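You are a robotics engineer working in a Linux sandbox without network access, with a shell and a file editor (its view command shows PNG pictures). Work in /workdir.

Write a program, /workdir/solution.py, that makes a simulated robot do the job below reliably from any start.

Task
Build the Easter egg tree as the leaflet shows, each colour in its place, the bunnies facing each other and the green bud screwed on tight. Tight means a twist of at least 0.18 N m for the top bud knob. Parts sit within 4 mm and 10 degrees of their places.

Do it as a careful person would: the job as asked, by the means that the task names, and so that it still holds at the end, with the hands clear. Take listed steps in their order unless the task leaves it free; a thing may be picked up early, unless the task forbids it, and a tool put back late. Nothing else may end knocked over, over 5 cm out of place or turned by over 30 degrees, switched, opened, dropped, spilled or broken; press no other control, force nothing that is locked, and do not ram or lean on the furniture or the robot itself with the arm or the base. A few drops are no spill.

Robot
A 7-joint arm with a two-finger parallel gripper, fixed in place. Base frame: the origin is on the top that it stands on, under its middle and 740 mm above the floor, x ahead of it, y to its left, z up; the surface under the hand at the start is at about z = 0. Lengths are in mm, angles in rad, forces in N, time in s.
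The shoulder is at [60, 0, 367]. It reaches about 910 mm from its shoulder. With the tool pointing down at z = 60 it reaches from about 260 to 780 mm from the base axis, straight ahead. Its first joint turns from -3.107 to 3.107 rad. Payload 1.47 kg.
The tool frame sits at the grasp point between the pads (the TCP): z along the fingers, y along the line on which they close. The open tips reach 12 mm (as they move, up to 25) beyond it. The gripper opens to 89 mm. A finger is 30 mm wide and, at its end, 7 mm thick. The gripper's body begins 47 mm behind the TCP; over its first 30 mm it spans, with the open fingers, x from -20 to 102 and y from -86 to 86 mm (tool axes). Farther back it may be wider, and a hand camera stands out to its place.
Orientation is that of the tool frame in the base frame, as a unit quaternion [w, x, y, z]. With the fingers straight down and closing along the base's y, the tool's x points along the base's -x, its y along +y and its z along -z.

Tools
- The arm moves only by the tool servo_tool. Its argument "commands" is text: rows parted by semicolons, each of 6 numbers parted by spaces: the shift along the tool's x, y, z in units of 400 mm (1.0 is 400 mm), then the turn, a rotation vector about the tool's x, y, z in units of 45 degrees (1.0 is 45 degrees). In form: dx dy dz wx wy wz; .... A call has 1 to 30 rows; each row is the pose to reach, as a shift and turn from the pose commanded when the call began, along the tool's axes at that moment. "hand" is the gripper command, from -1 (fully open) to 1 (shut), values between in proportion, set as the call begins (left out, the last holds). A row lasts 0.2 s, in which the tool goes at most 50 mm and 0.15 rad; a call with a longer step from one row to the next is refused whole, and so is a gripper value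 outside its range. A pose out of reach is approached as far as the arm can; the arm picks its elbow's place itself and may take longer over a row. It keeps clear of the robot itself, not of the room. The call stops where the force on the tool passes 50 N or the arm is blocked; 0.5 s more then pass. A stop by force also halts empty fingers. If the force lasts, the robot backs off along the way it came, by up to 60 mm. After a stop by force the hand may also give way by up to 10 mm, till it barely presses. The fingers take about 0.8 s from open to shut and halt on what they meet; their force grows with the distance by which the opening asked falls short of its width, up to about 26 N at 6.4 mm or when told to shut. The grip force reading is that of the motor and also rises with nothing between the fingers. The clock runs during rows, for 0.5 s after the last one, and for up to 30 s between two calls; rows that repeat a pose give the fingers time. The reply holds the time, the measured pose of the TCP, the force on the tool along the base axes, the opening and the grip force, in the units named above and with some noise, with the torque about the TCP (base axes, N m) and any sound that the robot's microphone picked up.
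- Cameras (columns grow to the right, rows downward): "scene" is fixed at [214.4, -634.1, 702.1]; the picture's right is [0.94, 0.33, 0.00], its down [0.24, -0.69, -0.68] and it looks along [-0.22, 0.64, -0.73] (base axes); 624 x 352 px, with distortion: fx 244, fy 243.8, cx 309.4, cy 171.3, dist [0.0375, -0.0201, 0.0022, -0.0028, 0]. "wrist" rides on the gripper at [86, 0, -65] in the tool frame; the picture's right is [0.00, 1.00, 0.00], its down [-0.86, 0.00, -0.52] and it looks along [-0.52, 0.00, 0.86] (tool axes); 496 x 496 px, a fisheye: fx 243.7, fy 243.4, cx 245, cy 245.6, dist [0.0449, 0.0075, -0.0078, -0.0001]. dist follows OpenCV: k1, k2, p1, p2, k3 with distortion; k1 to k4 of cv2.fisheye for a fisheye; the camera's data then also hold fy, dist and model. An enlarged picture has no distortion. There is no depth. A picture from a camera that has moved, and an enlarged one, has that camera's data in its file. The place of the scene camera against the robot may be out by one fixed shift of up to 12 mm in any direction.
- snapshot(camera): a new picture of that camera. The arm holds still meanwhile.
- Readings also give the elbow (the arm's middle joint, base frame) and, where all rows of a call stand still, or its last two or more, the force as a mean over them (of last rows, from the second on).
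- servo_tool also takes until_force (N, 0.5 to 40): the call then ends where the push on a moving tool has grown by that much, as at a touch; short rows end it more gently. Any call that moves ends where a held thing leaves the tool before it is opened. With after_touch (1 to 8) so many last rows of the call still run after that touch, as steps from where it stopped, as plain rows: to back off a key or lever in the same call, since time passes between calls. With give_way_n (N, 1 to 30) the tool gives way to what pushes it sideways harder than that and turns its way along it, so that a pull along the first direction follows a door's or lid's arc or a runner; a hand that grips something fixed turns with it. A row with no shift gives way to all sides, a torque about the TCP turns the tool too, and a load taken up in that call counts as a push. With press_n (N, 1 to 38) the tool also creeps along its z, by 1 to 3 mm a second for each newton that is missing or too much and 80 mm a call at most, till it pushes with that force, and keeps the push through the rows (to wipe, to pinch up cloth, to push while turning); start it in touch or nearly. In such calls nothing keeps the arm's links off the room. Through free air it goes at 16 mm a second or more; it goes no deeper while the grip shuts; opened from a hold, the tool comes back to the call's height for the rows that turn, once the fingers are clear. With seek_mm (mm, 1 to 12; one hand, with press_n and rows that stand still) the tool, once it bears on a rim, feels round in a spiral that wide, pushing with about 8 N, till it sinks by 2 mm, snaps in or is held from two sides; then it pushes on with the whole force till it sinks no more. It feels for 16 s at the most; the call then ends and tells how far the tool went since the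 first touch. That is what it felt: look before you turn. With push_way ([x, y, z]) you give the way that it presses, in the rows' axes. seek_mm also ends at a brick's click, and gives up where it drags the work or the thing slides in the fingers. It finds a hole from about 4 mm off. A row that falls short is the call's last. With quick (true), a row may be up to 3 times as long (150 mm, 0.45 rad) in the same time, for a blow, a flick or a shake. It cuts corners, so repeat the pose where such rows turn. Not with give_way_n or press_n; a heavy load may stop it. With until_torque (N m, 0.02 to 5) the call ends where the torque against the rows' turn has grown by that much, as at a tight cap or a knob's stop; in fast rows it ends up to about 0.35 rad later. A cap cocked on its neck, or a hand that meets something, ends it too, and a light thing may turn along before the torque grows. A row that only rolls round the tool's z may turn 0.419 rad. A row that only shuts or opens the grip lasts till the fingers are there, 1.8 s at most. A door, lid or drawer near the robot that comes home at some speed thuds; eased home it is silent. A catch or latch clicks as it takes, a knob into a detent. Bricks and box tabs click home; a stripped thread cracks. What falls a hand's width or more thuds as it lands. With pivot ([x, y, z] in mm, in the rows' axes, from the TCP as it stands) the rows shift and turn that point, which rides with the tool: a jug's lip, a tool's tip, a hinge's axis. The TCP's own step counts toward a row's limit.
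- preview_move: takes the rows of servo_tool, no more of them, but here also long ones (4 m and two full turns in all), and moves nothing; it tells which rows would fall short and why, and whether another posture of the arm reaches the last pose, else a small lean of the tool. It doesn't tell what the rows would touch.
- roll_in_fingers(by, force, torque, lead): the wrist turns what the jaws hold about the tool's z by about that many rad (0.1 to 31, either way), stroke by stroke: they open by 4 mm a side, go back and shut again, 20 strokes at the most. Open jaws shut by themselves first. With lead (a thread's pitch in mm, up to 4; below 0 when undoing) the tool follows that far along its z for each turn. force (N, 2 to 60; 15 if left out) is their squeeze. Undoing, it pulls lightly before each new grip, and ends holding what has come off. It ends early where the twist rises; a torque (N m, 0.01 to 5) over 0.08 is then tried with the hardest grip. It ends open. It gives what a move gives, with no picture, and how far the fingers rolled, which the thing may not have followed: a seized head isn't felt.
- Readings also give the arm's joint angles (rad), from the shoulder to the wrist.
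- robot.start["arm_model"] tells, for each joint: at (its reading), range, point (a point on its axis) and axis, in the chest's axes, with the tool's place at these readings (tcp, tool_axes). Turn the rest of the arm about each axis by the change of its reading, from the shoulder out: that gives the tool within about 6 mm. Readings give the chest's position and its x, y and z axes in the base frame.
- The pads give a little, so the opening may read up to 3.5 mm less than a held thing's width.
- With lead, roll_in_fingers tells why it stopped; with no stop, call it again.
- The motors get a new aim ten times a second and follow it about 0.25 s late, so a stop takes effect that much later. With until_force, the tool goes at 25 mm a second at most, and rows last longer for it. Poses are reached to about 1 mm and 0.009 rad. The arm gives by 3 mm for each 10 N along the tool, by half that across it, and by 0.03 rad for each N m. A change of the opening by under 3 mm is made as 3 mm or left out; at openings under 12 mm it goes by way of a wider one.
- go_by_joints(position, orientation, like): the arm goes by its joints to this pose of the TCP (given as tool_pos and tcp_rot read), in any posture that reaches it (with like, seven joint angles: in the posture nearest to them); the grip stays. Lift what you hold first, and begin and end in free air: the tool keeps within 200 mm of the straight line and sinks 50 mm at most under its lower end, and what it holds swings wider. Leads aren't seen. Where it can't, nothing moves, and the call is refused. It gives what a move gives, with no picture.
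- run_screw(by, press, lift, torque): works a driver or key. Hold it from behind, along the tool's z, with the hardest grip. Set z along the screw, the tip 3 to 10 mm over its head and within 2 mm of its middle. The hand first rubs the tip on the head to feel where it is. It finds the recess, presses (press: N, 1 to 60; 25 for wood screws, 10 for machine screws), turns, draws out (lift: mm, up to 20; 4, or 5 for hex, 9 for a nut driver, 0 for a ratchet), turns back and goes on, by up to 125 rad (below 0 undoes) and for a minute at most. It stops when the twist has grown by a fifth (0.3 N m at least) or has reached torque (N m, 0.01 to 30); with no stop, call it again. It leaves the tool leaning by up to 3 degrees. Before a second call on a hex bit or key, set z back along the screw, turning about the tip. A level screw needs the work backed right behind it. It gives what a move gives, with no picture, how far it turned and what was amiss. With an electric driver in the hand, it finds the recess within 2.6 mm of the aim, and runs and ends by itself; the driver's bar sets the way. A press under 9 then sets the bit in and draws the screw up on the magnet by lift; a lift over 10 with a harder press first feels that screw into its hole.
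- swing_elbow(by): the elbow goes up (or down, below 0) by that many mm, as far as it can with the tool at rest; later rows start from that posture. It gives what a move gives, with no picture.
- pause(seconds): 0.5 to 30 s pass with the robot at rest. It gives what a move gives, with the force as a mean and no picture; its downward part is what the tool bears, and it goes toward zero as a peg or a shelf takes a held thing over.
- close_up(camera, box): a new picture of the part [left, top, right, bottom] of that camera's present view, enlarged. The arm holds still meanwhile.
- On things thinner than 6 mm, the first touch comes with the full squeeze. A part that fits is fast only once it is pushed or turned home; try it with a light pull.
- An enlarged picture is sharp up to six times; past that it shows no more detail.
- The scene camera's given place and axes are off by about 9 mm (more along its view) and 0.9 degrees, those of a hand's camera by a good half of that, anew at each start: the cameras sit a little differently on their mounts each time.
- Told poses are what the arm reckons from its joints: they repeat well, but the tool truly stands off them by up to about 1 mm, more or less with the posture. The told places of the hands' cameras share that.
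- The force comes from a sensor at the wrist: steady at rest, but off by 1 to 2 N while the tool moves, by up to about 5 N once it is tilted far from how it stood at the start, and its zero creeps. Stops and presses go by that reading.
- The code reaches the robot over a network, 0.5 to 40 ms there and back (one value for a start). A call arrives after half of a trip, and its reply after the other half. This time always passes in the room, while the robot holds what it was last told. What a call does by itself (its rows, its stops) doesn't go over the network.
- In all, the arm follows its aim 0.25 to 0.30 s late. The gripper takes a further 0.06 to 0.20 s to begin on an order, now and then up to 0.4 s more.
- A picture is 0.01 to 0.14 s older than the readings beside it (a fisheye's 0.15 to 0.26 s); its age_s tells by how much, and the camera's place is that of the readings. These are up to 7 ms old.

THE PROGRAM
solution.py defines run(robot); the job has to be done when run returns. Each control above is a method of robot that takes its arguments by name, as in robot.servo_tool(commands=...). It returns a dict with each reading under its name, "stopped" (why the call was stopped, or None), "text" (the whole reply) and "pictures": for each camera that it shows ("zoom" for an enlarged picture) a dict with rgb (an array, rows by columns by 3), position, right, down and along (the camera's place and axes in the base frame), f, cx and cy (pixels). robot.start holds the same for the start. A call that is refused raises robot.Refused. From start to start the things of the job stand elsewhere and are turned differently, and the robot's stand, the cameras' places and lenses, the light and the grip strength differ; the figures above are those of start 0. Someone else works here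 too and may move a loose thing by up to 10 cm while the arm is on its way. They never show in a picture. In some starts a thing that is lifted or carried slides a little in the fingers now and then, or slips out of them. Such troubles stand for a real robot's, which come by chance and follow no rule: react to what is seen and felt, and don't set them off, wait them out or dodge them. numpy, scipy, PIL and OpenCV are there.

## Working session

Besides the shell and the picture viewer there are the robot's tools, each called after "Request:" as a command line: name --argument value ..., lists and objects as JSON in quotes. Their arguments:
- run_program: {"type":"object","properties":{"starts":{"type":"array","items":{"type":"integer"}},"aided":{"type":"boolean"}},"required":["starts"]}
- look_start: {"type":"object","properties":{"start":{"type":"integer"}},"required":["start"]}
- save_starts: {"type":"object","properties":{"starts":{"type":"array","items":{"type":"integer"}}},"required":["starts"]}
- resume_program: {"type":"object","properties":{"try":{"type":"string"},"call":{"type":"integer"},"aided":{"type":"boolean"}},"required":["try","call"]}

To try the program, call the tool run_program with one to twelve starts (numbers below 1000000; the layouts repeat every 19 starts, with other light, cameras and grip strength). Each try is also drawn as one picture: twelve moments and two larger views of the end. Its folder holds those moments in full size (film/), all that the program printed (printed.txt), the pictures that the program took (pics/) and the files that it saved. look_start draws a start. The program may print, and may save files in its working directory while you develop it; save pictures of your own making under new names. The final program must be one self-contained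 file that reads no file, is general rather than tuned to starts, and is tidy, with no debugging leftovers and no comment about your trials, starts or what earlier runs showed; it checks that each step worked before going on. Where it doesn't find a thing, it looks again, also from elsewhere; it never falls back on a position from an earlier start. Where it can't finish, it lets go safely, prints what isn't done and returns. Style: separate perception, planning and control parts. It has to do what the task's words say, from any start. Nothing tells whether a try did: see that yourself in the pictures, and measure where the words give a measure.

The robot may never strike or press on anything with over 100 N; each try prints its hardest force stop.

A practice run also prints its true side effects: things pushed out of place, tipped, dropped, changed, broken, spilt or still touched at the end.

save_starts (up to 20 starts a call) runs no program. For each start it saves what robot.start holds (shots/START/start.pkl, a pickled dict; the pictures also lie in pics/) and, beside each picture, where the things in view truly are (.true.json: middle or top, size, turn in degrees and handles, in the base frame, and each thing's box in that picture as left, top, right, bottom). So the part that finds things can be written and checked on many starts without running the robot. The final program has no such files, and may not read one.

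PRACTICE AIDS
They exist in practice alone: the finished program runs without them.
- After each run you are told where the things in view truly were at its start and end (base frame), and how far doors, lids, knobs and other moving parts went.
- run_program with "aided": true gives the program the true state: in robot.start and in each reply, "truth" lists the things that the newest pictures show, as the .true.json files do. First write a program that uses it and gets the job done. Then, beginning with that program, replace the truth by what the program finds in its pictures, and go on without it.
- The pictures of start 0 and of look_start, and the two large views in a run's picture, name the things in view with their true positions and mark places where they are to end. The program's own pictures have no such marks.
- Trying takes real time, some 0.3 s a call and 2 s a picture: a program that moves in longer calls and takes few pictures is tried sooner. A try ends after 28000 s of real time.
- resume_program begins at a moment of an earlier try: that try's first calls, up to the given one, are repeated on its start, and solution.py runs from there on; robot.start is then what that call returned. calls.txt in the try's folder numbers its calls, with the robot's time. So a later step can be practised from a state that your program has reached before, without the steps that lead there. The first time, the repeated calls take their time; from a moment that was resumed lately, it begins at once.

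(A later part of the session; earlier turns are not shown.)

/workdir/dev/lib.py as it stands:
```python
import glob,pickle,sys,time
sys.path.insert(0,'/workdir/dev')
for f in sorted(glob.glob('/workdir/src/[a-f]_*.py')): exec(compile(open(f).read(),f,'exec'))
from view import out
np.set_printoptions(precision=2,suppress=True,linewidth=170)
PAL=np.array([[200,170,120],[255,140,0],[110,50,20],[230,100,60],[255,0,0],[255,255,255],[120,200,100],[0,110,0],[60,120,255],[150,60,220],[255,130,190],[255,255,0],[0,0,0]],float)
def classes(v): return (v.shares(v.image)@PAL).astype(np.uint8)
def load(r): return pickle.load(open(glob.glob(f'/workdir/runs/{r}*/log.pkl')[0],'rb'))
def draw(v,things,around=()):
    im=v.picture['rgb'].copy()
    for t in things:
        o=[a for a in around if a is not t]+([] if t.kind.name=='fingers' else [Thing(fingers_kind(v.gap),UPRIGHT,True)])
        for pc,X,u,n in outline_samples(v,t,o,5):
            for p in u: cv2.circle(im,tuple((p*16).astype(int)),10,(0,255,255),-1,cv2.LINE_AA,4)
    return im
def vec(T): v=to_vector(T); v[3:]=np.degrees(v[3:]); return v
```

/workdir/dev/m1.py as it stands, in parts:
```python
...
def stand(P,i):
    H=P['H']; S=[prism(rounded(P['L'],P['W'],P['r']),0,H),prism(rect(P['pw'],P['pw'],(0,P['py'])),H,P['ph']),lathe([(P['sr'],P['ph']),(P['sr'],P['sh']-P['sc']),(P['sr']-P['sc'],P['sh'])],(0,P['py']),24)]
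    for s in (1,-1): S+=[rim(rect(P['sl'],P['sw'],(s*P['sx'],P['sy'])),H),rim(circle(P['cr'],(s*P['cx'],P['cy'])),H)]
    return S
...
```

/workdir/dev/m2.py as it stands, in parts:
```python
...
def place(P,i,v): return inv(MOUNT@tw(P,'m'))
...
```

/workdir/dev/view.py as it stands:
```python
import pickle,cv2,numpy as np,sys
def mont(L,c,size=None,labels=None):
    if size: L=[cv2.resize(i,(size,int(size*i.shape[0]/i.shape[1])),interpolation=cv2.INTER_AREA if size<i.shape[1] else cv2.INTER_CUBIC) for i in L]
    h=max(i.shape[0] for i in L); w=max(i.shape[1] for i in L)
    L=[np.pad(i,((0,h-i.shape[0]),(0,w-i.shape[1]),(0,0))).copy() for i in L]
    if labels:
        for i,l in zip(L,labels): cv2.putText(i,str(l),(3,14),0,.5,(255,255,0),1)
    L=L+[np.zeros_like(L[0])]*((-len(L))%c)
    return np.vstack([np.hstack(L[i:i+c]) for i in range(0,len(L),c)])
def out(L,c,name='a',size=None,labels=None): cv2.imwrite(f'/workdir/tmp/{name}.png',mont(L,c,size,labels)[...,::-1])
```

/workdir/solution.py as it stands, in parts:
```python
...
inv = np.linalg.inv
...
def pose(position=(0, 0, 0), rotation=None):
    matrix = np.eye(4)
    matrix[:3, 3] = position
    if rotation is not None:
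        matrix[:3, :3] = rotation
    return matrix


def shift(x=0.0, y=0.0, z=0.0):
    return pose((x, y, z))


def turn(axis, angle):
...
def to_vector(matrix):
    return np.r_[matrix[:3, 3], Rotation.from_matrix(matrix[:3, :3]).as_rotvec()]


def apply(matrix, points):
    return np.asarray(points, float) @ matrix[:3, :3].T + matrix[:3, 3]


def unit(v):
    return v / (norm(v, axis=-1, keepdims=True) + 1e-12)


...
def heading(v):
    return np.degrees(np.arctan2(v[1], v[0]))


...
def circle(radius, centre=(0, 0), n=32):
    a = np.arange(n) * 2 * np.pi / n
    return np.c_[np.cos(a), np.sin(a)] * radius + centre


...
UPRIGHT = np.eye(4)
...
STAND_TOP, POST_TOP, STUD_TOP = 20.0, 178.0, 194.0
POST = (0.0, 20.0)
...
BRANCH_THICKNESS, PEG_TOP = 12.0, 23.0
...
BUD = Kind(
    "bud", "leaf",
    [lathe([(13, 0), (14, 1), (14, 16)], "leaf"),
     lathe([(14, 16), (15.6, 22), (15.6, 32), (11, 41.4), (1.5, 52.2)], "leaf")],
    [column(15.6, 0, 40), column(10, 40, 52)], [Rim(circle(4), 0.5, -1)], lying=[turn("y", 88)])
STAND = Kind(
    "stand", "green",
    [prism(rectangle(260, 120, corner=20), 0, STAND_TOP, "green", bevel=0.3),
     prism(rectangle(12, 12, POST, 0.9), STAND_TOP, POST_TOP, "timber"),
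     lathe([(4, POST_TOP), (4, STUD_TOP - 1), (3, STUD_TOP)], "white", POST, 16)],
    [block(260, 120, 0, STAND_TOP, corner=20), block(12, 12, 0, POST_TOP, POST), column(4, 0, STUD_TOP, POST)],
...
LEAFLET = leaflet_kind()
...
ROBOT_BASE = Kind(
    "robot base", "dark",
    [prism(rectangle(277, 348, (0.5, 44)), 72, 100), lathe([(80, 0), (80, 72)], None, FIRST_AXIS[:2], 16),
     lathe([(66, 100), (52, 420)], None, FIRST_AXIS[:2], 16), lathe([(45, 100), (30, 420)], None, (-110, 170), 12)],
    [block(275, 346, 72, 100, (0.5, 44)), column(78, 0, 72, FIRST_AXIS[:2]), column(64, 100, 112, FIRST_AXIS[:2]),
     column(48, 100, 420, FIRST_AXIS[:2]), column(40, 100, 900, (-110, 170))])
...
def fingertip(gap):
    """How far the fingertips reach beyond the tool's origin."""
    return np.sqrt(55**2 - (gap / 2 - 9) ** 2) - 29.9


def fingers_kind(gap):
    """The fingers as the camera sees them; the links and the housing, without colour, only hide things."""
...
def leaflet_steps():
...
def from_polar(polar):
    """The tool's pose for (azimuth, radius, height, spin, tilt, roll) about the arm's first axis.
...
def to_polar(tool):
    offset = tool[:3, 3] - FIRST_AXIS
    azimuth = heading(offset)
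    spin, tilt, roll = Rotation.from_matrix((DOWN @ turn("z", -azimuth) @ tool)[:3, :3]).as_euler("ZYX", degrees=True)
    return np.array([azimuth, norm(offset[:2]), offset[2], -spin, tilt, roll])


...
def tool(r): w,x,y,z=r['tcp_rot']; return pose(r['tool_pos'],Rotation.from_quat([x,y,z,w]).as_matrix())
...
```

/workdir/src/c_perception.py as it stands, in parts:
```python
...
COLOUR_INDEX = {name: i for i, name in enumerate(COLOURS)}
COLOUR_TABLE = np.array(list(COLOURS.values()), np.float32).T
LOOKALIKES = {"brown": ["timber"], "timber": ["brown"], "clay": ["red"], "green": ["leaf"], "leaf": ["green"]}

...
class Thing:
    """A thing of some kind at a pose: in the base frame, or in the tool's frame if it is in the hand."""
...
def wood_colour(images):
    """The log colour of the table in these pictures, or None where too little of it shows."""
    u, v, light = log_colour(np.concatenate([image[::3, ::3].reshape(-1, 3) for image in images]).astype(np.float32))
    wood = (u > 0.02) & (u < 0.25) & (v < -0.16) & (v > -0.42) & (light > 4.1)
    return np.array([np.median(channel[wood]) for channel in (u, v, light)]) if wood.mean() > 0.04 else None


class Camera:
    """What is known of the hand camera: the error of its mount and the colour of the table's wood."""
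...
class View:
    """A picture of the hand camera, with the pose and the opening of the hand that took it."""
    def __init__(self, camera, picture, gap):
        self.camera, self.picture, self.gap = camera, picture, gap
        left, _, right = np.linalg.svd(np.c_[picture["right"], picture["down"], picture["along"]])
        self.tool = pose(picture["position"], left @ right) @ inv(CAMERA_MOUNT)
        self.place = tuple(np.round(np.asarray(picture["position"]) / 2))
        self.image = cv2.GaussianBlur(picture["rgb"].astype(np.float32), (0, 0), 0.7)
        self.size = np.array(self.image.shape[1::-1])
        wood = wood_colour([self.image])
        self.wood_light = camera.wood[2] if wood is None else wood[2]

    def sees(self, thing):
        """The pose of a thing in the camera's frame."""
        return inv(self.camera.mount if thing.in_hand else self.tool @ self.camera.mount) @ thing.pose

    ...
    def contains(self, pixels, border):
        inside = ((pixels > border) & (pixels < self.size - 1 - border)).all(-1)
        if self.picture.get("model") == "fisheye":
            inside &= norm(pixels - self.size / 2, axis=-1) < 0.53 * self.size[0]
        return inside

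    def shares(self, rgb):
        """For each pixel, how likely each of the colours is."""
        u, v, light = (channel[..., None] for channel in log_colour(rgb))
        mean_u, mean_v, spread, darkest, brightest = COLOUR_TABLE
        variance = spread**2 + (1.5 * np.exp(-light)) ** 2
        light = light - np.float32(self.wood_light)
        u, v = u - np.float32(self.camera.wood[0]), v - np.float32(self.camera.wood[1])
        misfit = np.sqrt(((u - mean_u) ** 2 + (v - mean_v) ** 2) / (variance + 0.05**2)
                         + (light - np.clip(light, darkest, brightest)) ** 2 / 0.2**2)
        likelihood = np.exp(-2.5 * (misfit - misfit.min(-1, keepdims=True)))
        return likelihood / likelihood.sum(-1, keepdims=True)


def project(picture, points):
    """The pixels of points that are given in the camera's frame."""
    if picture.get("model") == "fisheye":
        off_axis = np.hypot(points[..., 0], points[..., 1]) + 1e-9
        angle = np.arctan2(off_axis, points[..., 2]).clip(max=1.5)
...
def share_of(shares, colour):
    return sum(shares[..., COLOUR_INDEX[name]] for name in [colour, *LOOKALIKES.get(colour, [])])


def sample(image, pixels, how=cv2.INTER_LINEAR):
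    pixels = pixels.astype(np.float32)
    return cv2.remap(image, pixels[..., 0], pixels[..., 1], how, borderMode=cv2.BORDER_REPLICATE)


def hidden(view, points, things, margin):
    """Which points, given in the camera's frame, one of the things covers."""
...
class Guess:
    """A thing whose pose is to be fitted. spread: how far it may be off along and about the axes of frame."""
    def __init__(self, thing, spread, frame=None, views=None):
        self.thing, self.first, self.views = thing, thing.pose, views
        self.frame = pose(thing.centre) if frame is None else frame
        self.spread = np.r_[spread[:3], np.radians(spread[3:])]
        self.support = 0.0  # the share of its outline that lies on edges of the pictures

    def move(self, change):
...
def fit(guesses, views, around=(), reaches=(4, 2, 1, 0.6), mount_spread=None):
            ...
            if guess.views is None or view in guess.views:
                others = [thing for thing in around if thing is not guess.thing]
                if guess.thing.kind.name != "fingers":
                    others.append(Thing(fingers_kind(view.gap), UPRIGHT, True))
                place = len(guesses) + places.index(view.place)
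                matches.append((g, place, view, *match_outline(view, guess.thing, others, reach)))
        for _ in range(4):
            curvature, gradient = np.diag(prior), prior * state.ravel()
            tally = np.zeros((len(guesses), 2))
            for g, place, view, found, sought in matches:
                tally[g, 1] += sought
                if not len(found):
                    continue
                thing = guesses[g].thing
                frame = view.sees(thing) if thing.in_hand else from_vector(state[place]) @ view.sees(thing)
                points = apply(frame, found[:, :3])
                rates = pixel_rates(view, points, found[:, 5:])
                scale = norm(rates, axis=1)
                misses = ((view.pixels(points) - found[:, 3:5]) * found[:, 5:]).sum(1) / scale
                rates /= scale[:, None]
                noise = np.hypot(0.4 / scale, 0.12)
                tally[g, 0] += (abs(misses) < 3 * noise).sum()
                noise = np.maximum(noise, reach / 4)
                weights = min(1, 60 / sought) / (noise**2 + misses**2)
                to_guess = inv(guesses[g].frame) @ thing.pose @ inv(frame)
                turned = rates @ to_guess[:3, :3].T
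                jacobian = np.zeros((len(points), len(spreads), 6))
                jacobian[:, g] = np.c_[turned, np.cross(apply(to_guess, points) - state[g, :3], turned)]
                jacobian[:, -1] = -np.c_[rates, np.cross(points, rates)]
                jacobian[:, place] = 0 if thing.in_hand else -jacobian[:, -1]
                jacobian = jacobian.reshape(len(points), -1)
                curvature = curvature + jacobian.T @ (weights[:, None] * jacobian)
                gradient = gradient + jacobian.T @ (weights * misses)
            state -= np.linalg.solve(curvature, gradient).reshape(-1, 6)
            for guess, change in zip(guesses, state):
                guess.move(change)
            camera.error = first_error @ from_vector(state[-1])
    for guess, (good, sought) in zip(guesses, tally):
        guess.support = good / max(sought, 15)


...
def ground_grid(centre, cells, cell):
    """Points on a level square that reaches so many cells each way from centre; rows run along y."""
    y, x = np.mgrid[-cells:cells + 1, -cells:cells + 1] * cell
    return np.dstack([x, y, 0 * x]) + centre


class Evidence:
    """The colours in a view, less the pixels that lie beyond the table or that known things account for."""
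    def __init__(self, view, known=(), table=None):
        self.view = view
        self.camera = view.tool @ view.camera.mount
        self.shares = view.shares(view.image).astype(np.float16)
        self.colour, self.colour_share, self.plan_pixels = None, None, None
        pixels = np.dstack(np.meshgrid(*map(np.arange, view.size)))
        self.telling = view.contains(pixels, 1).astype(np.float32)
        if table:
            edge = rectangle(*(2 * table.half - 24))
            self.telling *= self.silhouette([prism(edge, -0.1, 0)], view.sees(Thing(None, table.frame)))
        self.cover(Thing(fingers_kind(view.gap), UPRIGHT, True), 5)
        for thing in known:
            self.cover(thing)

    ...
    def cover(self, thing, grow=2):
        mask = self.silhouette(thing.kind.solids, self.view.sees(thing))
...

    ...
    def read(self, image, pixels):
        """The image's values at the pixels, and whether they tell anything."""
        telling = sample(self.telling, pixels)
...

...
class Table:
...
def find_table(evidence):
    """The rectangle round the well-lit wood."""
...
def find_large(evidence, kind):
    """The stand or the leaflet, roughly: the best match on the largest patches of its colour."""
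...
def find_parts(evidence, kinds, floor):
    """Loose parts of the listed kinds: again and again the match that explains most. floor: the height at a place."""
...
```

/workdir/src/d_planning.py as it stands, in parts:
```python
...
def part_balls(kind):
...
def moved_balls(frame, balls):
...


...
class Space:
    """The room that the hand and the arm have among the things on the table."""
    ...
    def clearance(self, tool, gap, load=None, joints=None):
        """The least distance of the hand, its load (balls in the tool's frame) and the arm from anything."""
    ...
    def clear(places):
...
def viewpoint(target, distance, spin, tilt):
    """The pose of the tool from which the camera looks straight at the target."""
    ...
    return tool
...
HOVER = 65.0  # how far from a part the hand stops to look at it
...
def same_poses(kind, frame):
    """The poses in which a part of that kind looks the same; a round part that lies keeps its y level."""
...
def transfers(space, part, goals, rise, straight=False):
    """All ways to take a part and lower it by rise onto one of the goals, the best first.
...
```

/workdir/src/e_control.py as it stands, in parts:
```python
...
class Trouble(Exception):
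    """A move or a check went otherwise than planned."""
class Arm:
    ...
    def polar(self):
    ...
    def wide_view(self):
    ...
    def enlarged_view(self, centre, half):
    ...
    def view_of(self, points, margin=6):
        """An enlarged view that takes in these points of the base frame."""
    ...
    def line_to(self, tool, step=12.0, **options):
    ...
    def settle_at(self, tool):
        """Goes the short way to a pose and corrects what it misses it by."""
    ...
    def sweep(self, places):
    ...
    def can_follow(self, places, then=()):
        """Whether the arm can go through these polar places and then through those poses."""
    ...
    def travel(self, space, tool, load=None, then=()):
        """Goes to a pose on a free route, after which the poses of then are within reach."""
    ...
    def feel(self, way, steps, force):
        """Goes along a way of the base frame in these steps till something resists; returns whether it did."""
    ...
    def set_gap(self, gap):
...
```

```bash
cd /workdir && python3 - <<'E'
p='src/c_perception.py'; s=open(p).read()
s=s.replace('''        self.size = np.array(self.image.shape[1::-1])
''','''        self.size, self.wide = np.array(self.image.shape[1::-1]), picture.get("model") == "fisheye"
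''')
s=s.replace('''        if self.picture.get("model") == "fisheye":
            inside &=''','''        if self.wide:
            inside &=''')
s=s.replace('''        return likelihood / likelihood.sum(-1, keepdims=True)

''','''        return likelihood / likelihood.sum(-1, keepdims=True)

    @functools.cached_property
    def colours(self):
        return self.shares(self.image).astype(np.float16)

''',1)
s=s.replace("        self.shares = view.shares(view.image).astype(np.float16)\n","        self.shares = view.colours\n")
s=s.replace('''        self.support = 0.0  # the share of its outline that lies on edges of the pictures
''','''        self.tally = {}  # for each view: how many points of its outline lie on edges, and of how many

    def support(self, views=None):
        """The share of its outline that lies on edges of the pictures."""
        good, sought = np.sum([(0, 0)] + [self.tally.get(view, (0, 0)) for view in views or self.tally], 0)
        return good / max(sought, 15)
''')
s=s.replace('''            tally = np.zeros((len(guesses), 2))
''','')
s=s.replace('''                tally[g, 1] += sought
''','''                guesses[g].tally[view] = 0, sought
''')
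s=s.replace('''                tally[g, 0] += (abs(misses) < 3 * noise).sum()
''','''                guesses[g].tally[view] = (abs(misses) < 3 * noise).sum(), sought
''')
s=s.replace('''    for guess, (good, sought) in zip(guesses, tally):
        guess.support = good / max(sought, 15)
''','')
s+='''

# ---- The scene ----------------------------------------------------------------------------------


def presence(view, thing, others):
    """The share of a thing's visible bulk that shows its colour; None if too little of it is in view."""
    solids = [solid for solid in thing.kind.solids if solid.colour == thing.kind.colour]
    points = np.vstack([solid.centre + scale * (solid.points[::3] - solid.centre) for solid in solids for scale in (0.3, 0.7)])
    points = apply(view.sees(thing), points)
    pixels = view.pixels(points)
    seen = view.contains(pixels, 2) & (points[:, 2] > 10)
    seen[seen] = ~hidden(view, points[seen], [*others, Thing(fingers_kind(view.gap), UPRIGHT, True)], 1.0)
    if seen.mean() < 0.15:
        return None
    return share_of(view.shares(sample(view.image, pixels[seen][None])), thing.kind.colour).mean()


def levelled(thing):
    """The pose of a lying round part, turned about its own axis so that its y is level."""
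    if thing.upright or thing.kind.period:
        return thing.pose
    axis = thing.pose[:3, 2]
    side = unit(np.cross([0, 0, 1], axis))
    return pose(thing.pose[:3, 3], np.c_[np.cross(side, axis), side, axis])


class Scene:
    """Where everything is believed to be: the loose parts, and for each step that is done its part."""

    def __init__(self):
        self.base = Thing(ROBOT_BASE, UPRIGHT)
        self.table = self.leaflet = self.stand = None
        self.loose, self.built = [], {}

    def fixtures(self):
        return [thing for thing in (self.leaflet, self.stand, *self.built.values()) if thing]

    def things(self, without=None):
        return [thing for thing in self.fixtures() + self.loose if thing is not without]

    def occluders(self):
        return [self.base, *self.things()]

    def seat(self, step):
        if step.support:
            return self.built[step.support].pose @ inv(step.support.seat) @ step.seat
        return self.stand.pose @ step.seat

    def floor(self, place):
        """The height of what a loose part at that place rests on."""
        x, y, _ = apply(inv(self.stand.pose), (*place, 0))
        return STAND_TOP if abs(x) < 125 and abs(y) < 55 else 0.0

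    def find_fixtures(self, views):
        """Finds the table, the leaflet and the stand in views of the whole workplace; returns whether it did."""
        camera, wide = views[0].camera, [view for view in views if view.wide]
        self.table = find_table([Evidence(view, [self.base]) for view in wide])
        evidence = [Evidence(view, [self.base], self.table) for view in wide]
        stand, self.leaflet = find_large(evidence, STAND), find_large(evidence, LEAFLET)
        if not (self.table and stand and self.leaflet):
            return False
        options, first_error = [], camera.error
        for angle in (0, 180):
            guess, camera.error = Guess(Thing(STAND, stand.pose @ turn("z", angle)), [8, 8, 1, 0.1, 0.1, 3]), first_error
            fit([guess], views, [self.base], (12, 8, 5, 3, 2), MOUNT_SPREAD)
            options.append((guess.support(), guess.thing, camera.error))
        support, self.stand, camera.error = max(options, key=lambda option: option[0])
        return support > 0.5

    def calibrate(self, stand_views, finger_views):
        """Finds the error of the camera's mount from how it sees the stand and the fingers."""
        guesses = [Guess(Thing(fingers_kind(view.gap), UPRIGHT, True), [0.3, 0.1, 0.3, 0.2, 0.2, 0.2], views=[view])
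                   for view in finger_views]
        guesses.append(Guess(self.stand, [8, 8, 1, 0.1, 0.1, 3], views=stand_views))
        fit(guesses, stand_views + finger_views, self.occluders(), (8, 5, 3, 2, 1, 0.6), MOUNT_SPREAD)
        return guesses[-1].support() > 0.5

    def find_loose(self, views, kinds):
        """Finds the parts of these kinds that lie about."""
        fit([Guess(self.leaflet, [15, 15, 0.5, 0.1, 0.1, 4])], [view for view in views if view.wide],
            [self.base, self.stand], (20, 10, 5, 3))
        self.loose = find_parts([Evidence(view, [self.base, *self.fixtures()], self.table) for view in views], kinds, self.floor)
        for part in self.loose:
            self.locate(part, [view for view in views if not view.wide], 4)

    def locate(self, part, views, reach):
        """Fits a loose part that is at most about reach off; returns the support that it has in the newest view."""
        lean = 0.2 if part.upright else 3
        guess = Guess(part, [reach, reach, 0.6 if part.upright else 1.5, lean, lean, 0.01 if part.upright and not part.kind.period else 5])
        fit([guess], views, self.occluders(), [r for r in (6, 4, 2) if r <= reach] + [1.2, 0.7])
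        part.pose = levelled(part)
        return guess.support(views[-1:])

    def track_stand(self, views, reach, held=()):
        """Fits the stand anew and takes the built parts along; returns its support."""
        before = self.stand.pose
        guess = Guess(self.stand, [reach, reach, 0.5, 0.08, 0.08, reach / 2], self.stand.pose @ shift(*POST, 80))
        fit([guess], views, [*self.occluders(), *held], [r for r in (12, 8, 5, 3) if r <= 1.5 * reach] + [1.5, 0.7])
        for thing in self.built.values():
            thing.pose = self.stand.pose @ inv(before) @ thing.pose
        return guess.support()

    def track_branch(self, step, views, held=()):
        """Fits a built branch, which has some play on the post."""
        branch = self.built[step]
        guess = Guess(branch, [0.4, 0.4, 0.5, 0.7, 2.5, 2.5], branch.pose @ shift(0, 0, BRANCH_THICKNESS / 2))
        fit([guess], views, [*self.occluders(), *held], (6, 3, 1.5, 0.7))
        return guess.support()

    def track_held(self, held, views, slide):
        """Fits the part in the hand, which may have slid down between the pads by about slide."""
        level = pose((0, 0, fingertip(views[-1].gap) - 10), views[-1].tool[:3, :3].T) @ turn("z", heading(views[-1].tool[:3, 1]) - 90)
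        guess = Guess(held, [0.3 + slide / 8, 0.2, 0.3 + slide, 0.6, 0.7 + slide, 0.4], level)
        fit([guess], views, [], [r for r in (6, 3) if r <= 2 * slide] + [1.5, 0.7])
        return guess.support()

    def intruded(self, view, place):
        """Whether the view shows colours near a place that no known thing accounts for."""
        evidence = Evidence(view, [], self.table)
        for thing in self.occluders():
            evidence.cover(thing, 9)
        bare = evidence.shares[..., [COLOUR_INDEX[name] for name in ("wood", "timber", "dark")]].sum(-1).astype(np.float32)
        strange, _ = evidence.read(1 - bare, evidence.pixels(ground_grid((*place[:2], 10), 45, 2)))
        return cv2.erode((strange > 0.7).astype(np.uint8), np.ones((6, 6), np.uint8), borderValue=0).any()
'''
s=s.replace('''LOOKALIKES = {''','''MOUNT_SPREAD = [6, 6, 6, 0.5, 0.5, 0.5]
LOOKALIKES = {''',1)
open(p,'w').write(s)
E
cat > src/f_job.py <<'E'


# ======================================================================================
# The job
# ======================================================================================

UP = np.array([0.0, 0.0, 1.0])


def require(condition, complaint):
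    if not condition:
        raise Trouble(complaint)


class Job:
    """Looks, takes each part, seats it and checks it, in the order of the leaflet."""

    def __init__(self, robot):
        self.arm, self.scene, self.steps = Arm(robot), Scene(), leaflet_steps()
        self.held = None

    def space(self, without=None):
        return Space(self.scene.things(without), self.scene.table)

    def missing(self):
        return [step for step in self.steps if step not in self.scene.built]

    # ---- Looking round --------------------------------------------------------------------------

    def survey(self):
        """Views of the whole workplace, from a ring high above it."""
        arm, views = self.arm, []
        azimuths = np.linspace(-105, 105, 9) * (-1 if arm.polar[0] > 0 else 1)
        if self.scene.stand:
            arm.travel(self.space(), from_polar((azimuths[0], 280, 400, 0, 31, 0)))
        else:
            azimuth, radius, _, *attitude = arm.polar
            arm.sweep([np.r_[azimuth, radius, 400, attitude], np.r_[azimuth, 300, 400, attitude]])
        for azimuth in azimuths:
            arm.sweep([np.array([azimuth, 280, 400, 0, 31, 0])])
            views += [arm.wide_view(), arm.enlarged_view((245, 150), 90), arm.enlarged_view((245, 270), 90)]
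        return views

    def prepare(self):
        """Finds everything, and calibrates the camera on the stand and the fingers."""
        arm, scene = self.arm, self.scene
        views = self.survey()
        arm.camera.wood = wood_colour([view.image for view in views if not view.wide])
        require(scene.find_fixtures(views), "the stand or the leaflet is not to be seen")
        stand_views, finger_views = [], []
        for spin, tilt, gap in ((0, 31, 45), (80, 58, 30), (90, 5, 15), (0, 0, 15), (-90, 5, 15), (-80, 58, 15)):
            try:
                arm.travel(self.space(), viewpoint(apply(scene.stand.pose, (0, 0, 70)), 340, spin, tilt))
            except Trouble:
                continue
            arm.set_gap(gap)
            stand_views += [arm.wide_view(), arm.view_of(apply(scene.stand.pose, STAND.points))]
            if tilt > 30:
                finger_views.append(arm.view_of(apply(arm.tool, [(x, y, 8) for x in (-15, 15) for y in (-gap / 2 - 7, gap / 2 + 7)])))
        require(len(stand_views) >= 6 and scene.calibrate(stand_views, finger_views), "the camera could not be calibrated")
        scene.find_loose(views, [step.kind for step in self.missing()])

    # ---- Taking and putting ---------------------------------------------------------------------

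    def choose(self, options):
        """The cheapest of the transfers that the arm can really reach, or None."""
        for option in sorted(options, key=lambda option: option.cost)[:15]:
            ends = [to_polar(end @ option.grasp) for end in (option.start, option.goal)]
            if all(self.arm.can_follow([end + [0, 0, 100, 0, 0, 0], end]) for end in ends):
                return option
        return None

    def take(self, transfer):
        """Looks closely at the part, grips it and lifts it."""
        arm, scene, part, hold = self.arm, self.scene, transfer.part, transfer.hold
        part.pose = transfer.start
        arm.set_gap(transfer.opening)
        arm.travel(self.space(), pose(transfer.way_out * HOVER) @ part.pose @ transfer.grasp)
        views = [arm.wide_view(), arm.view_of(apply(part.pose, part.kind.points))]
        require(scene.locate(part, views, 6) > 0.5, f"the {part.kind.name} is not where it was")
        require(not scene.intruded(views[0], part.centre), f"something new lies near the {part.kind.name}")
        grasp = part.pose @ transfer.grasp
        require(self.space(part).clearance(grasp, arm.gap) > 0.5, f"there is no room round the {part.kind.name}")
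        arm.settle_at(pose(transfer.way_out * HOVER * 0.8) @ grasp)
        arm.line_to(grasp, 5, until_force=4)
        views += self.close_views(part.kind, part.pose)
        require(scene.locate(part, views, 1) > 0.5, f"the {part.kind.name} has moved")
        in_hand = inv(arm.tool) @ part.pose
        arm.set_gap(hold.width - 8)
        require(abs(arm.gap - hold.width + 1.5) < 3.5, f"the {part.kind.name} is not between the fingers")
        scene.loose.remove(part)
        self.held = Thing(part.kind, shift(0, -apply(in_hand, hold.point)[1], 0) @ in_hand, True)
        arm.line_to(pose(transfer.way_out * HOVER * 0.6) @ arm.tool, 5)
        require(scene.track_held(self.held, self.close_views(part.kind, arm.tool @ self.held.pose), 1) > 0.4,
                f"the {part.kind.name} does not sit well in the hand")

    def close_views(self, kind, frame):
        """Views of a part that is near the hand."""
        return [self.arm.wide_view()] * (kind.radius > 60) + [self.arm.view_of(apply(frame, kind.points))]

    def carry(self, frame):
        """Brings the held part to a pose."""
        load = moved_balls(self.held.pose, part_balls(self.held.kind))
        self.arm.travel(self.space(), frame @ inv(self.held.pose), load)

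    def let_go(self, rise):
        """Opens the hand a little and lifts it clear."""
        self.arm.set_gap(self.arm.gap + 10)
        self.held = None
        self.arm.line_to(shift(0, 0, rise) @ self.arm.tool, 8)

    def seat(self, step, transfer):
        """Lines the held part up with its place, lowers it by feel and lets go of it."""
        arm, scene, held = self.arm, self.scene, self.held
        symmetry = inv(scene.seat(step)) @ transfer.goal
        self.carry(scene.seat(step) @ shift(0, 0, step.depth + 30) @ symmetry)
        views = []
        for height in (9, 3):
            mouth = apply(scene.seat(step) @ shift(0, 0, step.depth), [(x, y, z) for x, y in circle(18, n=6) for z in (-25, 0)])
            latest = [arm.wide_view(), arm.view_of(np.r_[mouth, apply(arm.tool @ held.pose, held.kind.points)[::5]])]
            views += latest
            require(scene.track_held(held, latest, 2) > 0.4, f"the {held.kind.name} has shifted in the hand")
            require(scene.track_stand(views, 2, [held]) > 0.4, "the stand is not where it was")
            if step.support:
                require(scene.track_branch(step.support, views, [held]) > 0.4, "the branch is not where it was")
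            arm.settle_at(scene.seat(step) @ shift(0, 0, step.depth + height) @ symmetry @ inv(held.pose))
        down = -scene.seat(step)[:3, 2]
        entry = 26 if step.on_post else 6
        slide = max(0, step.depth + 3 - entry - 4)
        steps = [1.0] * min(entry, int(step.depth)) + [slide / np.ceil(slide / 4)] * int(np.ceil(slide / 4)) + [0.7] * 9
        arm.feel(down, steps, 3)
        left = (inv(scene.seat(step)) @ arm.tool @ held.pose)[2, 3]
        require(left < 2.5, f"the {held.kind.name} did not go home")
        placed = Thing(held.kind, arm.tool @ held.pose)
        self.let_go(step.depth + 30 if step.on_post else 45)
        scene.built[step] = Thing(step.kind, scene.seat(step))
        views = [arm.wide_view(), arm.view_of(apply(placed.pose, placed.kind.points))]

    def build(self, step):
        scene, goals = self.scene, same_poses(step.kind, self.scene.seat(step))
        transfer = self.choose([option for part in scene.loose if part.kind is step.kind
                                for option in transfers(self.space(part), part, goals, step.depth + 30, step.kind is BUD)])
        require(transfer, f"no {step.kind.name} can be taken")
        self.take(transfer)
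        self.seat(step, transfer)

    def run(self):
        self.prepare()
        for step in self.missing():
            self.build(step)


def run(robot):
    Job(robot).run()
E
cat > dev/suffix.py <<'E'


# ---- DEV LOGGING (not in the final file)
import pickle, time, traceback, os
np.set_printoptions(precision=1, suppress=True, linewidth=170)
LOG = dict(calls=[], pics=[], fits=[], notes=[], states={})
def _vec(T): v = to_vector(T); v[3:] = np.degrees(v[3:]); return v
def note(*a):
    LOG['notes'].append('[%d] ' % len(LOG['calls']) + ' '.join(str(x) for x in a))
class Recorder:
    def __init__(s, robot): s.r = robot; s.start = robot.start; s.Refused = robot.Refused
    def __getattr__(s, name):
        def call(**kw):
            t = time.time(); reply = getattr(s.r, name)(**kw)
            for k, p in reply.get('pictures', {}).items():
                p['index'] = len(LOG['pics']); LOG['pics'].append({**p, 'rgb': cv2.imencode('.png', p['rgb'])[1].tobytes(), 'call': len(LOG['calls']) + 1})
            LOG['calls'].append((name, kw, {k: v for k, v in reply.items() if k != 'pictures'}, time.time() - t))
            return reply
        return call
_fit = fit
def _th(t): return (t.kind.name, t.pose.copy(), t.in_hand)
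def fit(guesses, views, around=(), reaches=(4, 2, 1, 0.6), mount_spread=None):
    import sys
    e0 = views[0].camera.error if views else None
    _fit(guesses, views, around, reaches, mount_spread)
    who = sys._getframe(1).f_code.co_name
    LOG['fits'].append(dict(who=who, call=len(LOG['calls']), views=[(v.picture['index'], v.gap) for v in views], around=[_th(t) for t in around if all(t is not g.thing for g in guesses)],
        reaches=reaches, e0=e0, error=views[0].camera.error, wood=views[0].camera.wood,
        guesses=[dict(thing=_th(g.thing), first=g.first, frame=g.frame, spread=g.spread, support=g.support(), views=g.views and [v.picture['index'] for v in g.views]) for g in guesses]))
    g = guesses[-1]
    if sys._getframe(2).f_code.co_name not in ('find_loose', 'refine'):
        note(' #%d' % (len(LOG['fits']) - 1), who, g.thing.kind.name, _vec(inv(g.frame) @ g.thing.pose @ inv(g.first) @ g.frame), 's%.2f' % g.support())
def _wrap(cls, name, after=None):
    f = getattr(cls, name)
    def g(self, *a, **k):
        try: r = f(self, *a, **k)
        except Trouble as e:
            if not getattr(e, 'noted', 0): e.noted = 1; note('TROUBLE in', name, e)
            raise
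        if after: after(self, r, *a, **k)
        return r
    setattr(cls, name, g)
def _state(job):
    s = job.scene
    return dict(table=(s.table.frame, s.table.half), leaflet=s.leaflet.pose, stand=s.stand.pose, loose=[_th(t) for t in s.loose], built={job.steps.index(k): t.pose for k, t in s.built.items()},
                error=job.arm.camera.error, wood=job.arm.camera.wood, offset=job.arm.offset)
def _keep(job, *a, **k): LOG['states'][len(LOG['calls'])] = _state(job)
KINDS = {k.name: k for k in [s.kind for s in leaflet_steps()] + [STAND, LEAFLET, ROBOT_BASE]}
def restore(job, st):
    s = job.scene; s.table = Table(*st['table']); s.leaflet = Thing(LEAFLET, st['leaflet']); s.stand = Thing(STAND, st['stand'])
    s.loose = [Thing(KINDS[n], p) for n, p, _ in st['loose']]; s.built = {job.steps[i]: Thing(job.steps[i].kind, p) for i, p in st['built'].items()}
    job.arm.camera.error, job.arm.camera.wood = st['error'], st['wood']
def _chosen(job, t, *a, **k):
    if t: note('plan', t.part.kind.name, '' if t.part.upright else 'LYING', 'c%.1f' % t.cost, 'hold', t.hold.point, np.round(to_polar(t.start @ t.grasp)[:5]).astype(int), np.round(to_polar(t.goal @ t.grasp)[:5]).astype(int))
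    else: note('plan none')
_wrap(Job, 'choose', _chosen)
_wrap(Job, 'prepare', lambda j, r: (note('mount', _vec(j.arm.camera.error), 'found', len(j.scene.loose), [t.kind.name for t in j.scene.loose if not t.upright]), _keep(j)))
_wrap(Job, 'build', lambda j, r, s: (note('BUILT', s.kind.name), _keep(j)))
_wrap(Job, 'take', lambda j, r, t: note('taken gap', j.arm.gap))
_wrap(Arm, 'feel', lambda a, r, *x, **k: note('feel', r, a.tool[:3, 3], a.force))
if RESUME:
    Job.prepare = lambda j: (restore(j, RESUME), _keep(j))
def run(robot):
    t0 = time.time(); job = None
    try:
        job = Job(Recorder(robot)); DEV_HOOK(job)
    except Exception as e:
        note('EXC', traceback.format_exc()[-500:] if not isinstance(e, Trouble) else e); print(LOG['notes'][-1])
    try: _keep(job)
    except Exception: pass
    print('%d calls %d pics %.0fs (robot %.0fs)' % (len(LOG['calls']), len(LOG['pics']), time.time() - t0, sum(c[3] for c in LOG['calls'])), [n for n in LOG['notes'] if 'TROUBLE' in n][:6])
    pickle.dump(LOG, open('log.pkl', 'wb')); open('notes.txt', 'w').write('\n'.join(LOG['notes']) + '\n')
E
cat > dev/make.py <<'E'
"""make.py [final] | [resume RUN CALL] [hook FILE]"""
import glob,sys,pickle,numpy as np
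a=sys.argv[1:]; s=''.join(open(f).read() for f in sorted(glob.glob('/workdir/src/[a-f]_*.py')))
if 'final' not in a:
    res='None'
    if 'resume' in a:
        i=a.index('resume'); L=pickle.load(open(glob.glob(f'/workdir/runs/{a[i+1]}*/log.pkl')[0],'rb')); print(sorted(L['states']))
        res='__import__("pickle").loads(%r)'%pickle.dumps(L['states'][int(a[i+2])])
    s+='\nRESUME = '+res+'\nDEV_HOOK = lambda job: job.run()\n'+open('/workdir/dev/suffix.py').read()
    if 'hook' in a: s+=open(a[a.index('hook')+1]).read()
compile(s,'solution.py','exec'); open('/workdir/solution.py','w').write(s)
E
python3 dev/make.py && python3 -c "import solution"
```

```text
(no output)
```

Request:
run_program --starts '[0]'

```text
start 0: the program ran to its end; ended at 96 s after 83 calls; force stops 0; side effects: none; picture: runs/014_start0/film.png
truly, at the start (base frame, mm): tree stand middle [327.0, 129.0, 97.0], turned -94.0 degrees; short trunk sleeve middle [343.0, 615.0, 11.0], turned 166.0 degrees; long branch middle [332.0, 307.0, 12.0], turned 5.0 degrees; painted egg middle [445.0, -327.0, 21.0], turned 27.0 degrees; painted egg middle [506.0, -86.0, 21.0], turned -3.0 degrees; painted egg middle [329.0, -144.0, 21.0], turned -179.0 degrees; painted egg middle [279.0, -253.0, 21.0], turned 52.0 degrees; long trunk sleeve middle [286.0, 494.0, 25.0], turned -123.0 degrees; medium branch middle [355.0, 400.0, 12.0], turned -178.0 degrees; painted egg middle [197.0, -247.0, 21.0], turned -25.0 degrees; painted egg middle [413.0, -214.0, 21.0], turned 49.0 degrees; long trunk sleeve middle [378.0, 484.0, 25.0], turned 126.0 degrees; short branch middle [110.0, 460.0, 12.0], turned 112.0 degrees; painted egg middle [432.0, -38.0, 21.0], turned 165.0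 degrees; painted egg middle [62.0, -292.0, 21.0], turned 115.0 degrees; wooden bunny middle [221.0, -134.0, 38.0], turned -65.0 degrees
truly, at the end (base frame, mm): tree stand middle [327.0, 129.0, 97.0], turned -94.0 degrees; short trunk sleeve middle [343.0, 615.0, 11.0], turned 166.0 degrees; long branch middle [332.0, 307.0, 12.0], turned 5.0 degrees; painted egg middle [445.0, -327.0, 21.0], turned 27.0 degrees; painted egg middle [506.0, -86.0, 21.0], turned -3.0 degrees; painted egg middle [329.0, -144.0, 21.0], turned -179.0 degrees; painted egg middle [279.0, -253.0, 21.0], turned 52.0 degrees; long trunk sleeve middle [286.0, 494.0, 25.0], turned -123.0 degrees; medium branch middle [355.0, 400.0, 12.0], turned -178.0 degrees; painted egg middle [197.0, -247.0, 21.0], turned -25.0 degrees; painted egg middle [413.0, -214.0, 21.0], turned 49.0 degrees; long trunk sleeve middle [378.0, 484.0, 25.0], turned 126.0 degrees; short branch middle [110.0, 460.0, 12.0], turned 112.0 degrees; painted egg middle [432.0, -38.0, 21.0], turned 165.0 degrees; painted egg middle [62.0, -292.0, 21.0], turned 115.0 degrees; wooden bunny middle [221.0, -134.0, 38.0], turned -65.0 degrees
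[83] EXC .py", line 1653, in g
    try: r = f(self, *a, **k)
             ~^^^^^^^^^^^^^^^
  File "solution.py", line 1546, in take
    views += self.close_views(part.kind, part.pose)
             ~~~~~~~~~~~~~~~~^^^^^^^^^^^^^^^^^^^^^^
  File "solution.py", line 1559, in close_views
    return [self.arm.wide_view()] * (kind.radius > 60) + [self.arm.view_of(apply(frame, kind.points))]
           ~~~~~~~~~~~~~~~~~~~~~~~^~~~~~~~~~~~~~~~~~~~
TypeError: can't multiply sequence by non-int of type 'numpy.bool'

83 calls 46 pics 79s (robot 49s) []
```

```bash
cd /workdir && cat runs/014_start0/notes.txt | head -20 | cut -c1-220; cat >> dev/lib.py <<'E'
KINDS={k.name:k for k in [s.kind for s in leaflet_steps()]+[STAND,LEAFLET,ROBOT_BASE]}
class Log:
    def __init__(s,r):
        s.L=load(r); s.cam=Camera(); s.cache={}; s.fits=s.L['fits']; s.calls=s.L['calls']; s.cam.wood=s.fits[-1]['wood']; s.cam.error=s.fits[-1]['error']
    def gap(s,i):
        for n,k,r,t in s.calls[:s.L['pics'][i]['call']][::-1]:
            if 'finger_gap' in r: return r['finger_gap']
        return 88.9
    def view(s,i):
        if i not in s.cache:
            p=dict(s.L['pics'][i]); p['rgb']=cv2.imdecode(np.frombuffer(p['rgb'],np.uint8),1); s.cache[i]=View(s.cam,p,s.gap(i))
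        return s.cache[i]
    def thing(s,t,gap=None): return Thing(fingers_kind(gap) if t[0]=='fingers' else KINDS[t[0]],t[1].copy(),t[2])
    def show(s,n,last=2):
        f=s.fits[n]; s.cam.error=f['error']; around=[s.thing(t) for t in f['around']]
        return [draw(s.view(i),[s.thing(g['thing'],gap) for g in f['guesses'] if not g['views'] or i in g['views']],around) for i,gap in f['views'][-last:]]
E
cat > dev/show.py <<'E'
"""show.py RUN [-sSIZE] [-cCOLS] fit[:last] | pN ..."""
exec(open('/workdir/dev/lib.py').read())
G=Log(sys.argv[1]); ims=[]; lab=[]; size=400; cols=4
for a in sys.argv[2:]:
    if a[:2]=='-s': size=int(a[2:])
    elif a[:2]=='-c': cols=int(a[2:])
    elif a[0]=='p': ims.append(G.view(int(a[1:])).picture['rgb']); lab.append(a)
    else:
        n,_,k=a.partition(':'); x=G.show(int(n),int(k or 2)); ims+=x; lab+=['#'+n]*len(x)
out(ims,min(cols,len(ims)),'a',size,lab)
E
python3 - <<'E'
exec(open('/workdir/dev/lib.py').read())
G=Log('014'); print([(i,f['who']) for i,f in enumerate(G.fits)][-3:])
import collections
d=collections.defaultdict(list)
for n,k,r,t in G.calls: d[n].append(t)
print({k:(len(v),round(np.mean(v),2)) for k,v in d.items()})
f=G.fits[2]; ims=G.show(2,99); out(ims,5,'a',320)
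E
```

```text
[38]  #0 find_fixtures stand [ 0.5 -2.9  0.2  0.   0.   0.6] s0.59
[38]  #1 find_fixtures stand [ 0.4 -2.8  0.2 -0.  -0.   0.6] s0.95
[71]  #2 calibrate stand [-0.8 -0.   1.4 -0.   0.1  0.1] s0.93
[71]  #3 find_loose leaflet [-1.8 -2.1  0.3 -0.   0.1  0. ] s0.56
[71] mount [ 0.5  3.7  5.6  0.2  0.1 -0.1] found 19 ['white bunny', 'bud']
[73] plan tulip  c4.6 hold (0, 0, 24.5) [-41 409  41  -4  12] [ 37 290  52 -11  12]
[79]  #23 locate tulip [ 1.1 -0.1 -0.1  0.1  0.3  0. ] s0.78
[83] EXC .py", line 1653, in g
    try: r = f(self, *a, **k)
             ~^^^^^^^^^^^^^^^
  File "solution.py", line 1546, in take
    views += self.close_views(part.kind, part.pose)
             ~~~~~~~~~~~~~~~~^^^^^^^^^^^^^^^^^^^^^^
  File "solution.py", line 1559, in close_views
    return [self.arm.wide_view()] * (kind.radius > 60) + [self.arm.view_of(apply(frame, kind.points))]
           ~~~~~~~~~~~~~~~~~~~~~~~^~~~~~~~~~~~~~~~~~~~
TypeError: can't multiply sequence by non-int of type 'numpy.bool'

[(21, 'locate'), (22, 'locate'), (23, 'locate')]
{'snapshot': (18, np.float64(0.75)), 'servo_tool': (28, np.float64(0.54)), 'close_up': (28, np.float64(0.51)), 'preview_move': (9, np.float64(0.65))}
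```

View /workdir/tmp/a.png

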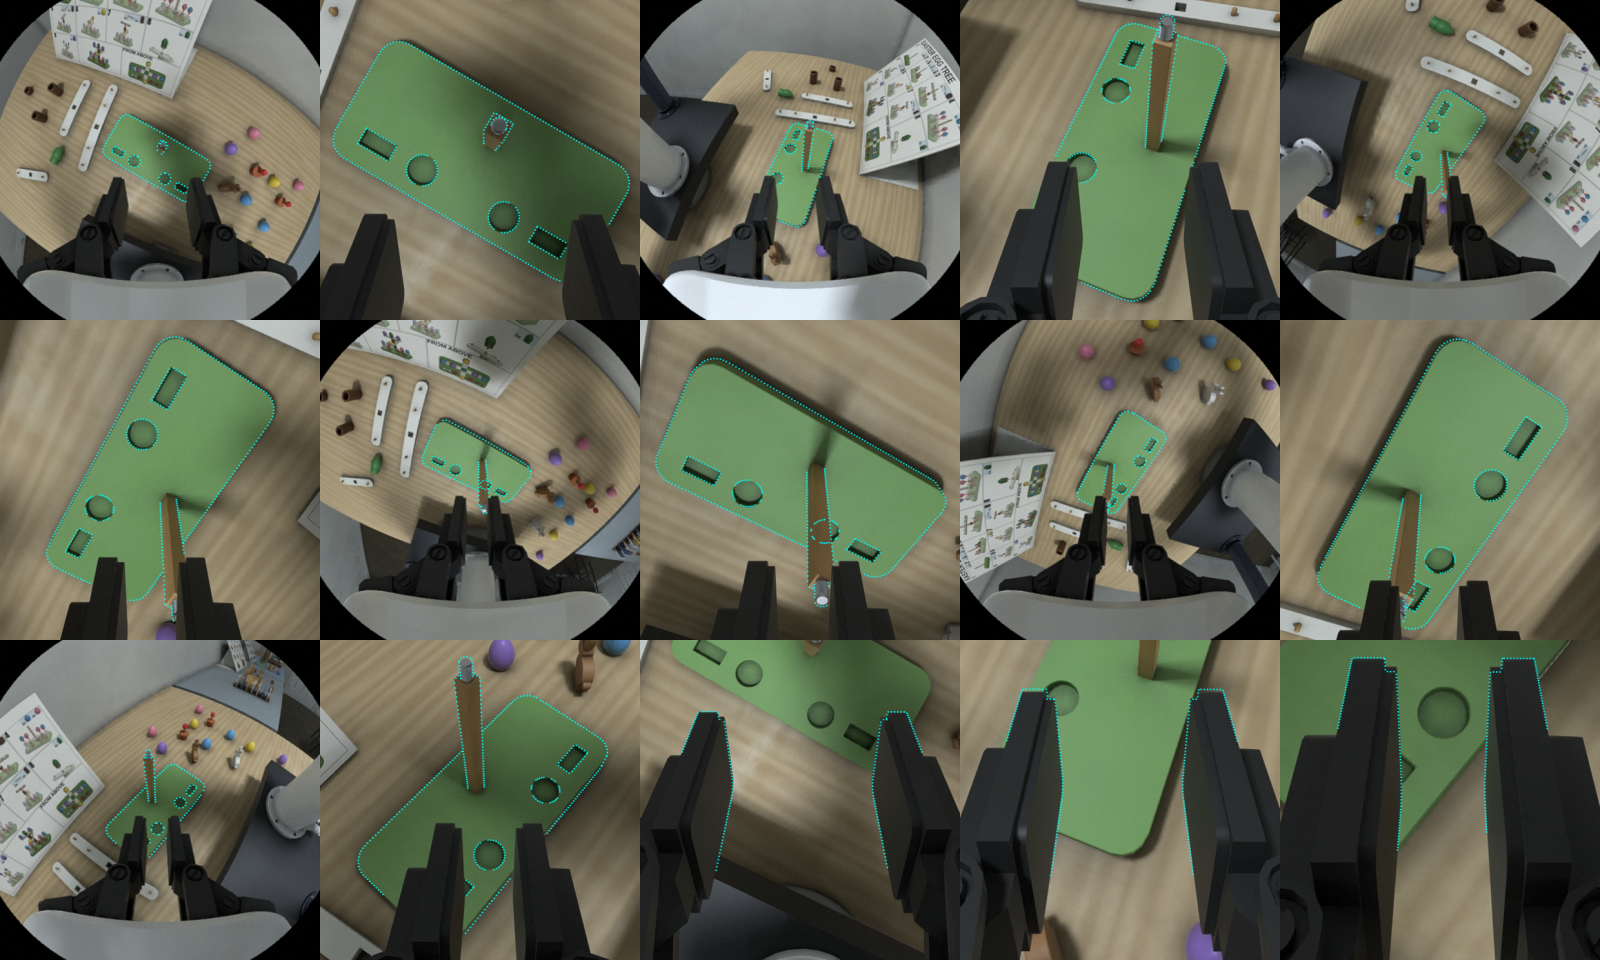

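```bash
cd /workdir && cat > dev/t_cal.py <<'E'
exec(open('/workdir/dev/lib.py').read())
for r in sys.argv[1:]:
    G=Log(r); f=[f for f in G.fits if f['who']=='calibrate'][0]; cam=G.cam
    sv=[G.view(i) for i in f['guesses'][-1]['views']]; fv=[G.view(g['views'][0]) for g in f['guesses'][:-1]]
    print(r,'joint',vec(f['error']),vec(f['guesses'][-1]['thing'][1]))
    cam.error=f['error']; st=G.thing(f['guesses'][-1]['thing']); g=Guess(st,[8,8,8,.5,.5,3]); fit([g],sv,[],(2,1,.6,.6),MOUNT_SPREAD); print('  stand',vec(cam.error),vec(st.pose),st.pose[:2,2]*57.3,round(g.support(),2))
    gs=[Guess(Thing(fingers_kind(v.gap),UPRIGHT,True),[3,3,3,.01,.01,.01],views=[v]) for v in fv]; fit(gs,fv,[],(3,2,1,.6)); print('  fingers',[(v.gap,g.thing.pose[:3,3].round(2)) for g,v in zip(gs,fv)])
E
python3 dev/t_cal.py 014; python3 - <<'E'
exec(open('/workdir/dev/lib.py').read())
G=Log('014'); F=[f for f in G.fits if f['who']=='locate'][:19]; P=[G.thing(f['guesses'][0]['thing']) for f in F]
print([(p.kind.name,round(f['guesses'][0]['support'],2)) for p,f in zip(P,F)])
out([draw(G.view(i),P,P) for i in (5,6,8,9,17,18,20,21)],4,'a',420)
E
```

```text
014 joint [ 0.51  3.7   5.62  0.19  0.14 -0.15] [326.37 129.05   1.59  -0.1    0.04 -94.25]
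  stand [ 0.67  3.43  4.65  0.14  0.12 -0.17] [326.37 129.08   2.49  -0.12   0.06 -94.22] [0.12 0.03] 0.93
  fingers [(45.1, array([ 0.84,  0.22, -1.35])), (29.9, array([ 1.02,  0.18, -1.14])), (15.2, array([ 0.33,  0.18, -0.65]))]
[('long branch', np.float64(0.49)), ('medium branch', np.float64(0.77)), ('short branch', np.float64(0.48)), ('white bunny', np.float64(0.22)), ('long sleeve', np.float64(0.92)), ('long sleeve', np.float64(0.94)), ('brown bunny', np.float64(0.66)), ('short sleeve', np.float64(0.89)), ('tulip', np.float64(0.98)), ('tulip', np.float64(0.92)), ('bud', np.float64(0.96)), ('pink egg', np.float64(0.98)), ('pink egg', np.float64(1.0)), ('blue egg', np.float64(1.0)), ('blue egg', np.float64(1.0)), ('yellow egg', np.float64(1.0)), ('yellow egg', np.float64(1.0)), ('purple egg', np.float64(0.98)), ('purple egg', np.float64(1.0))]
```

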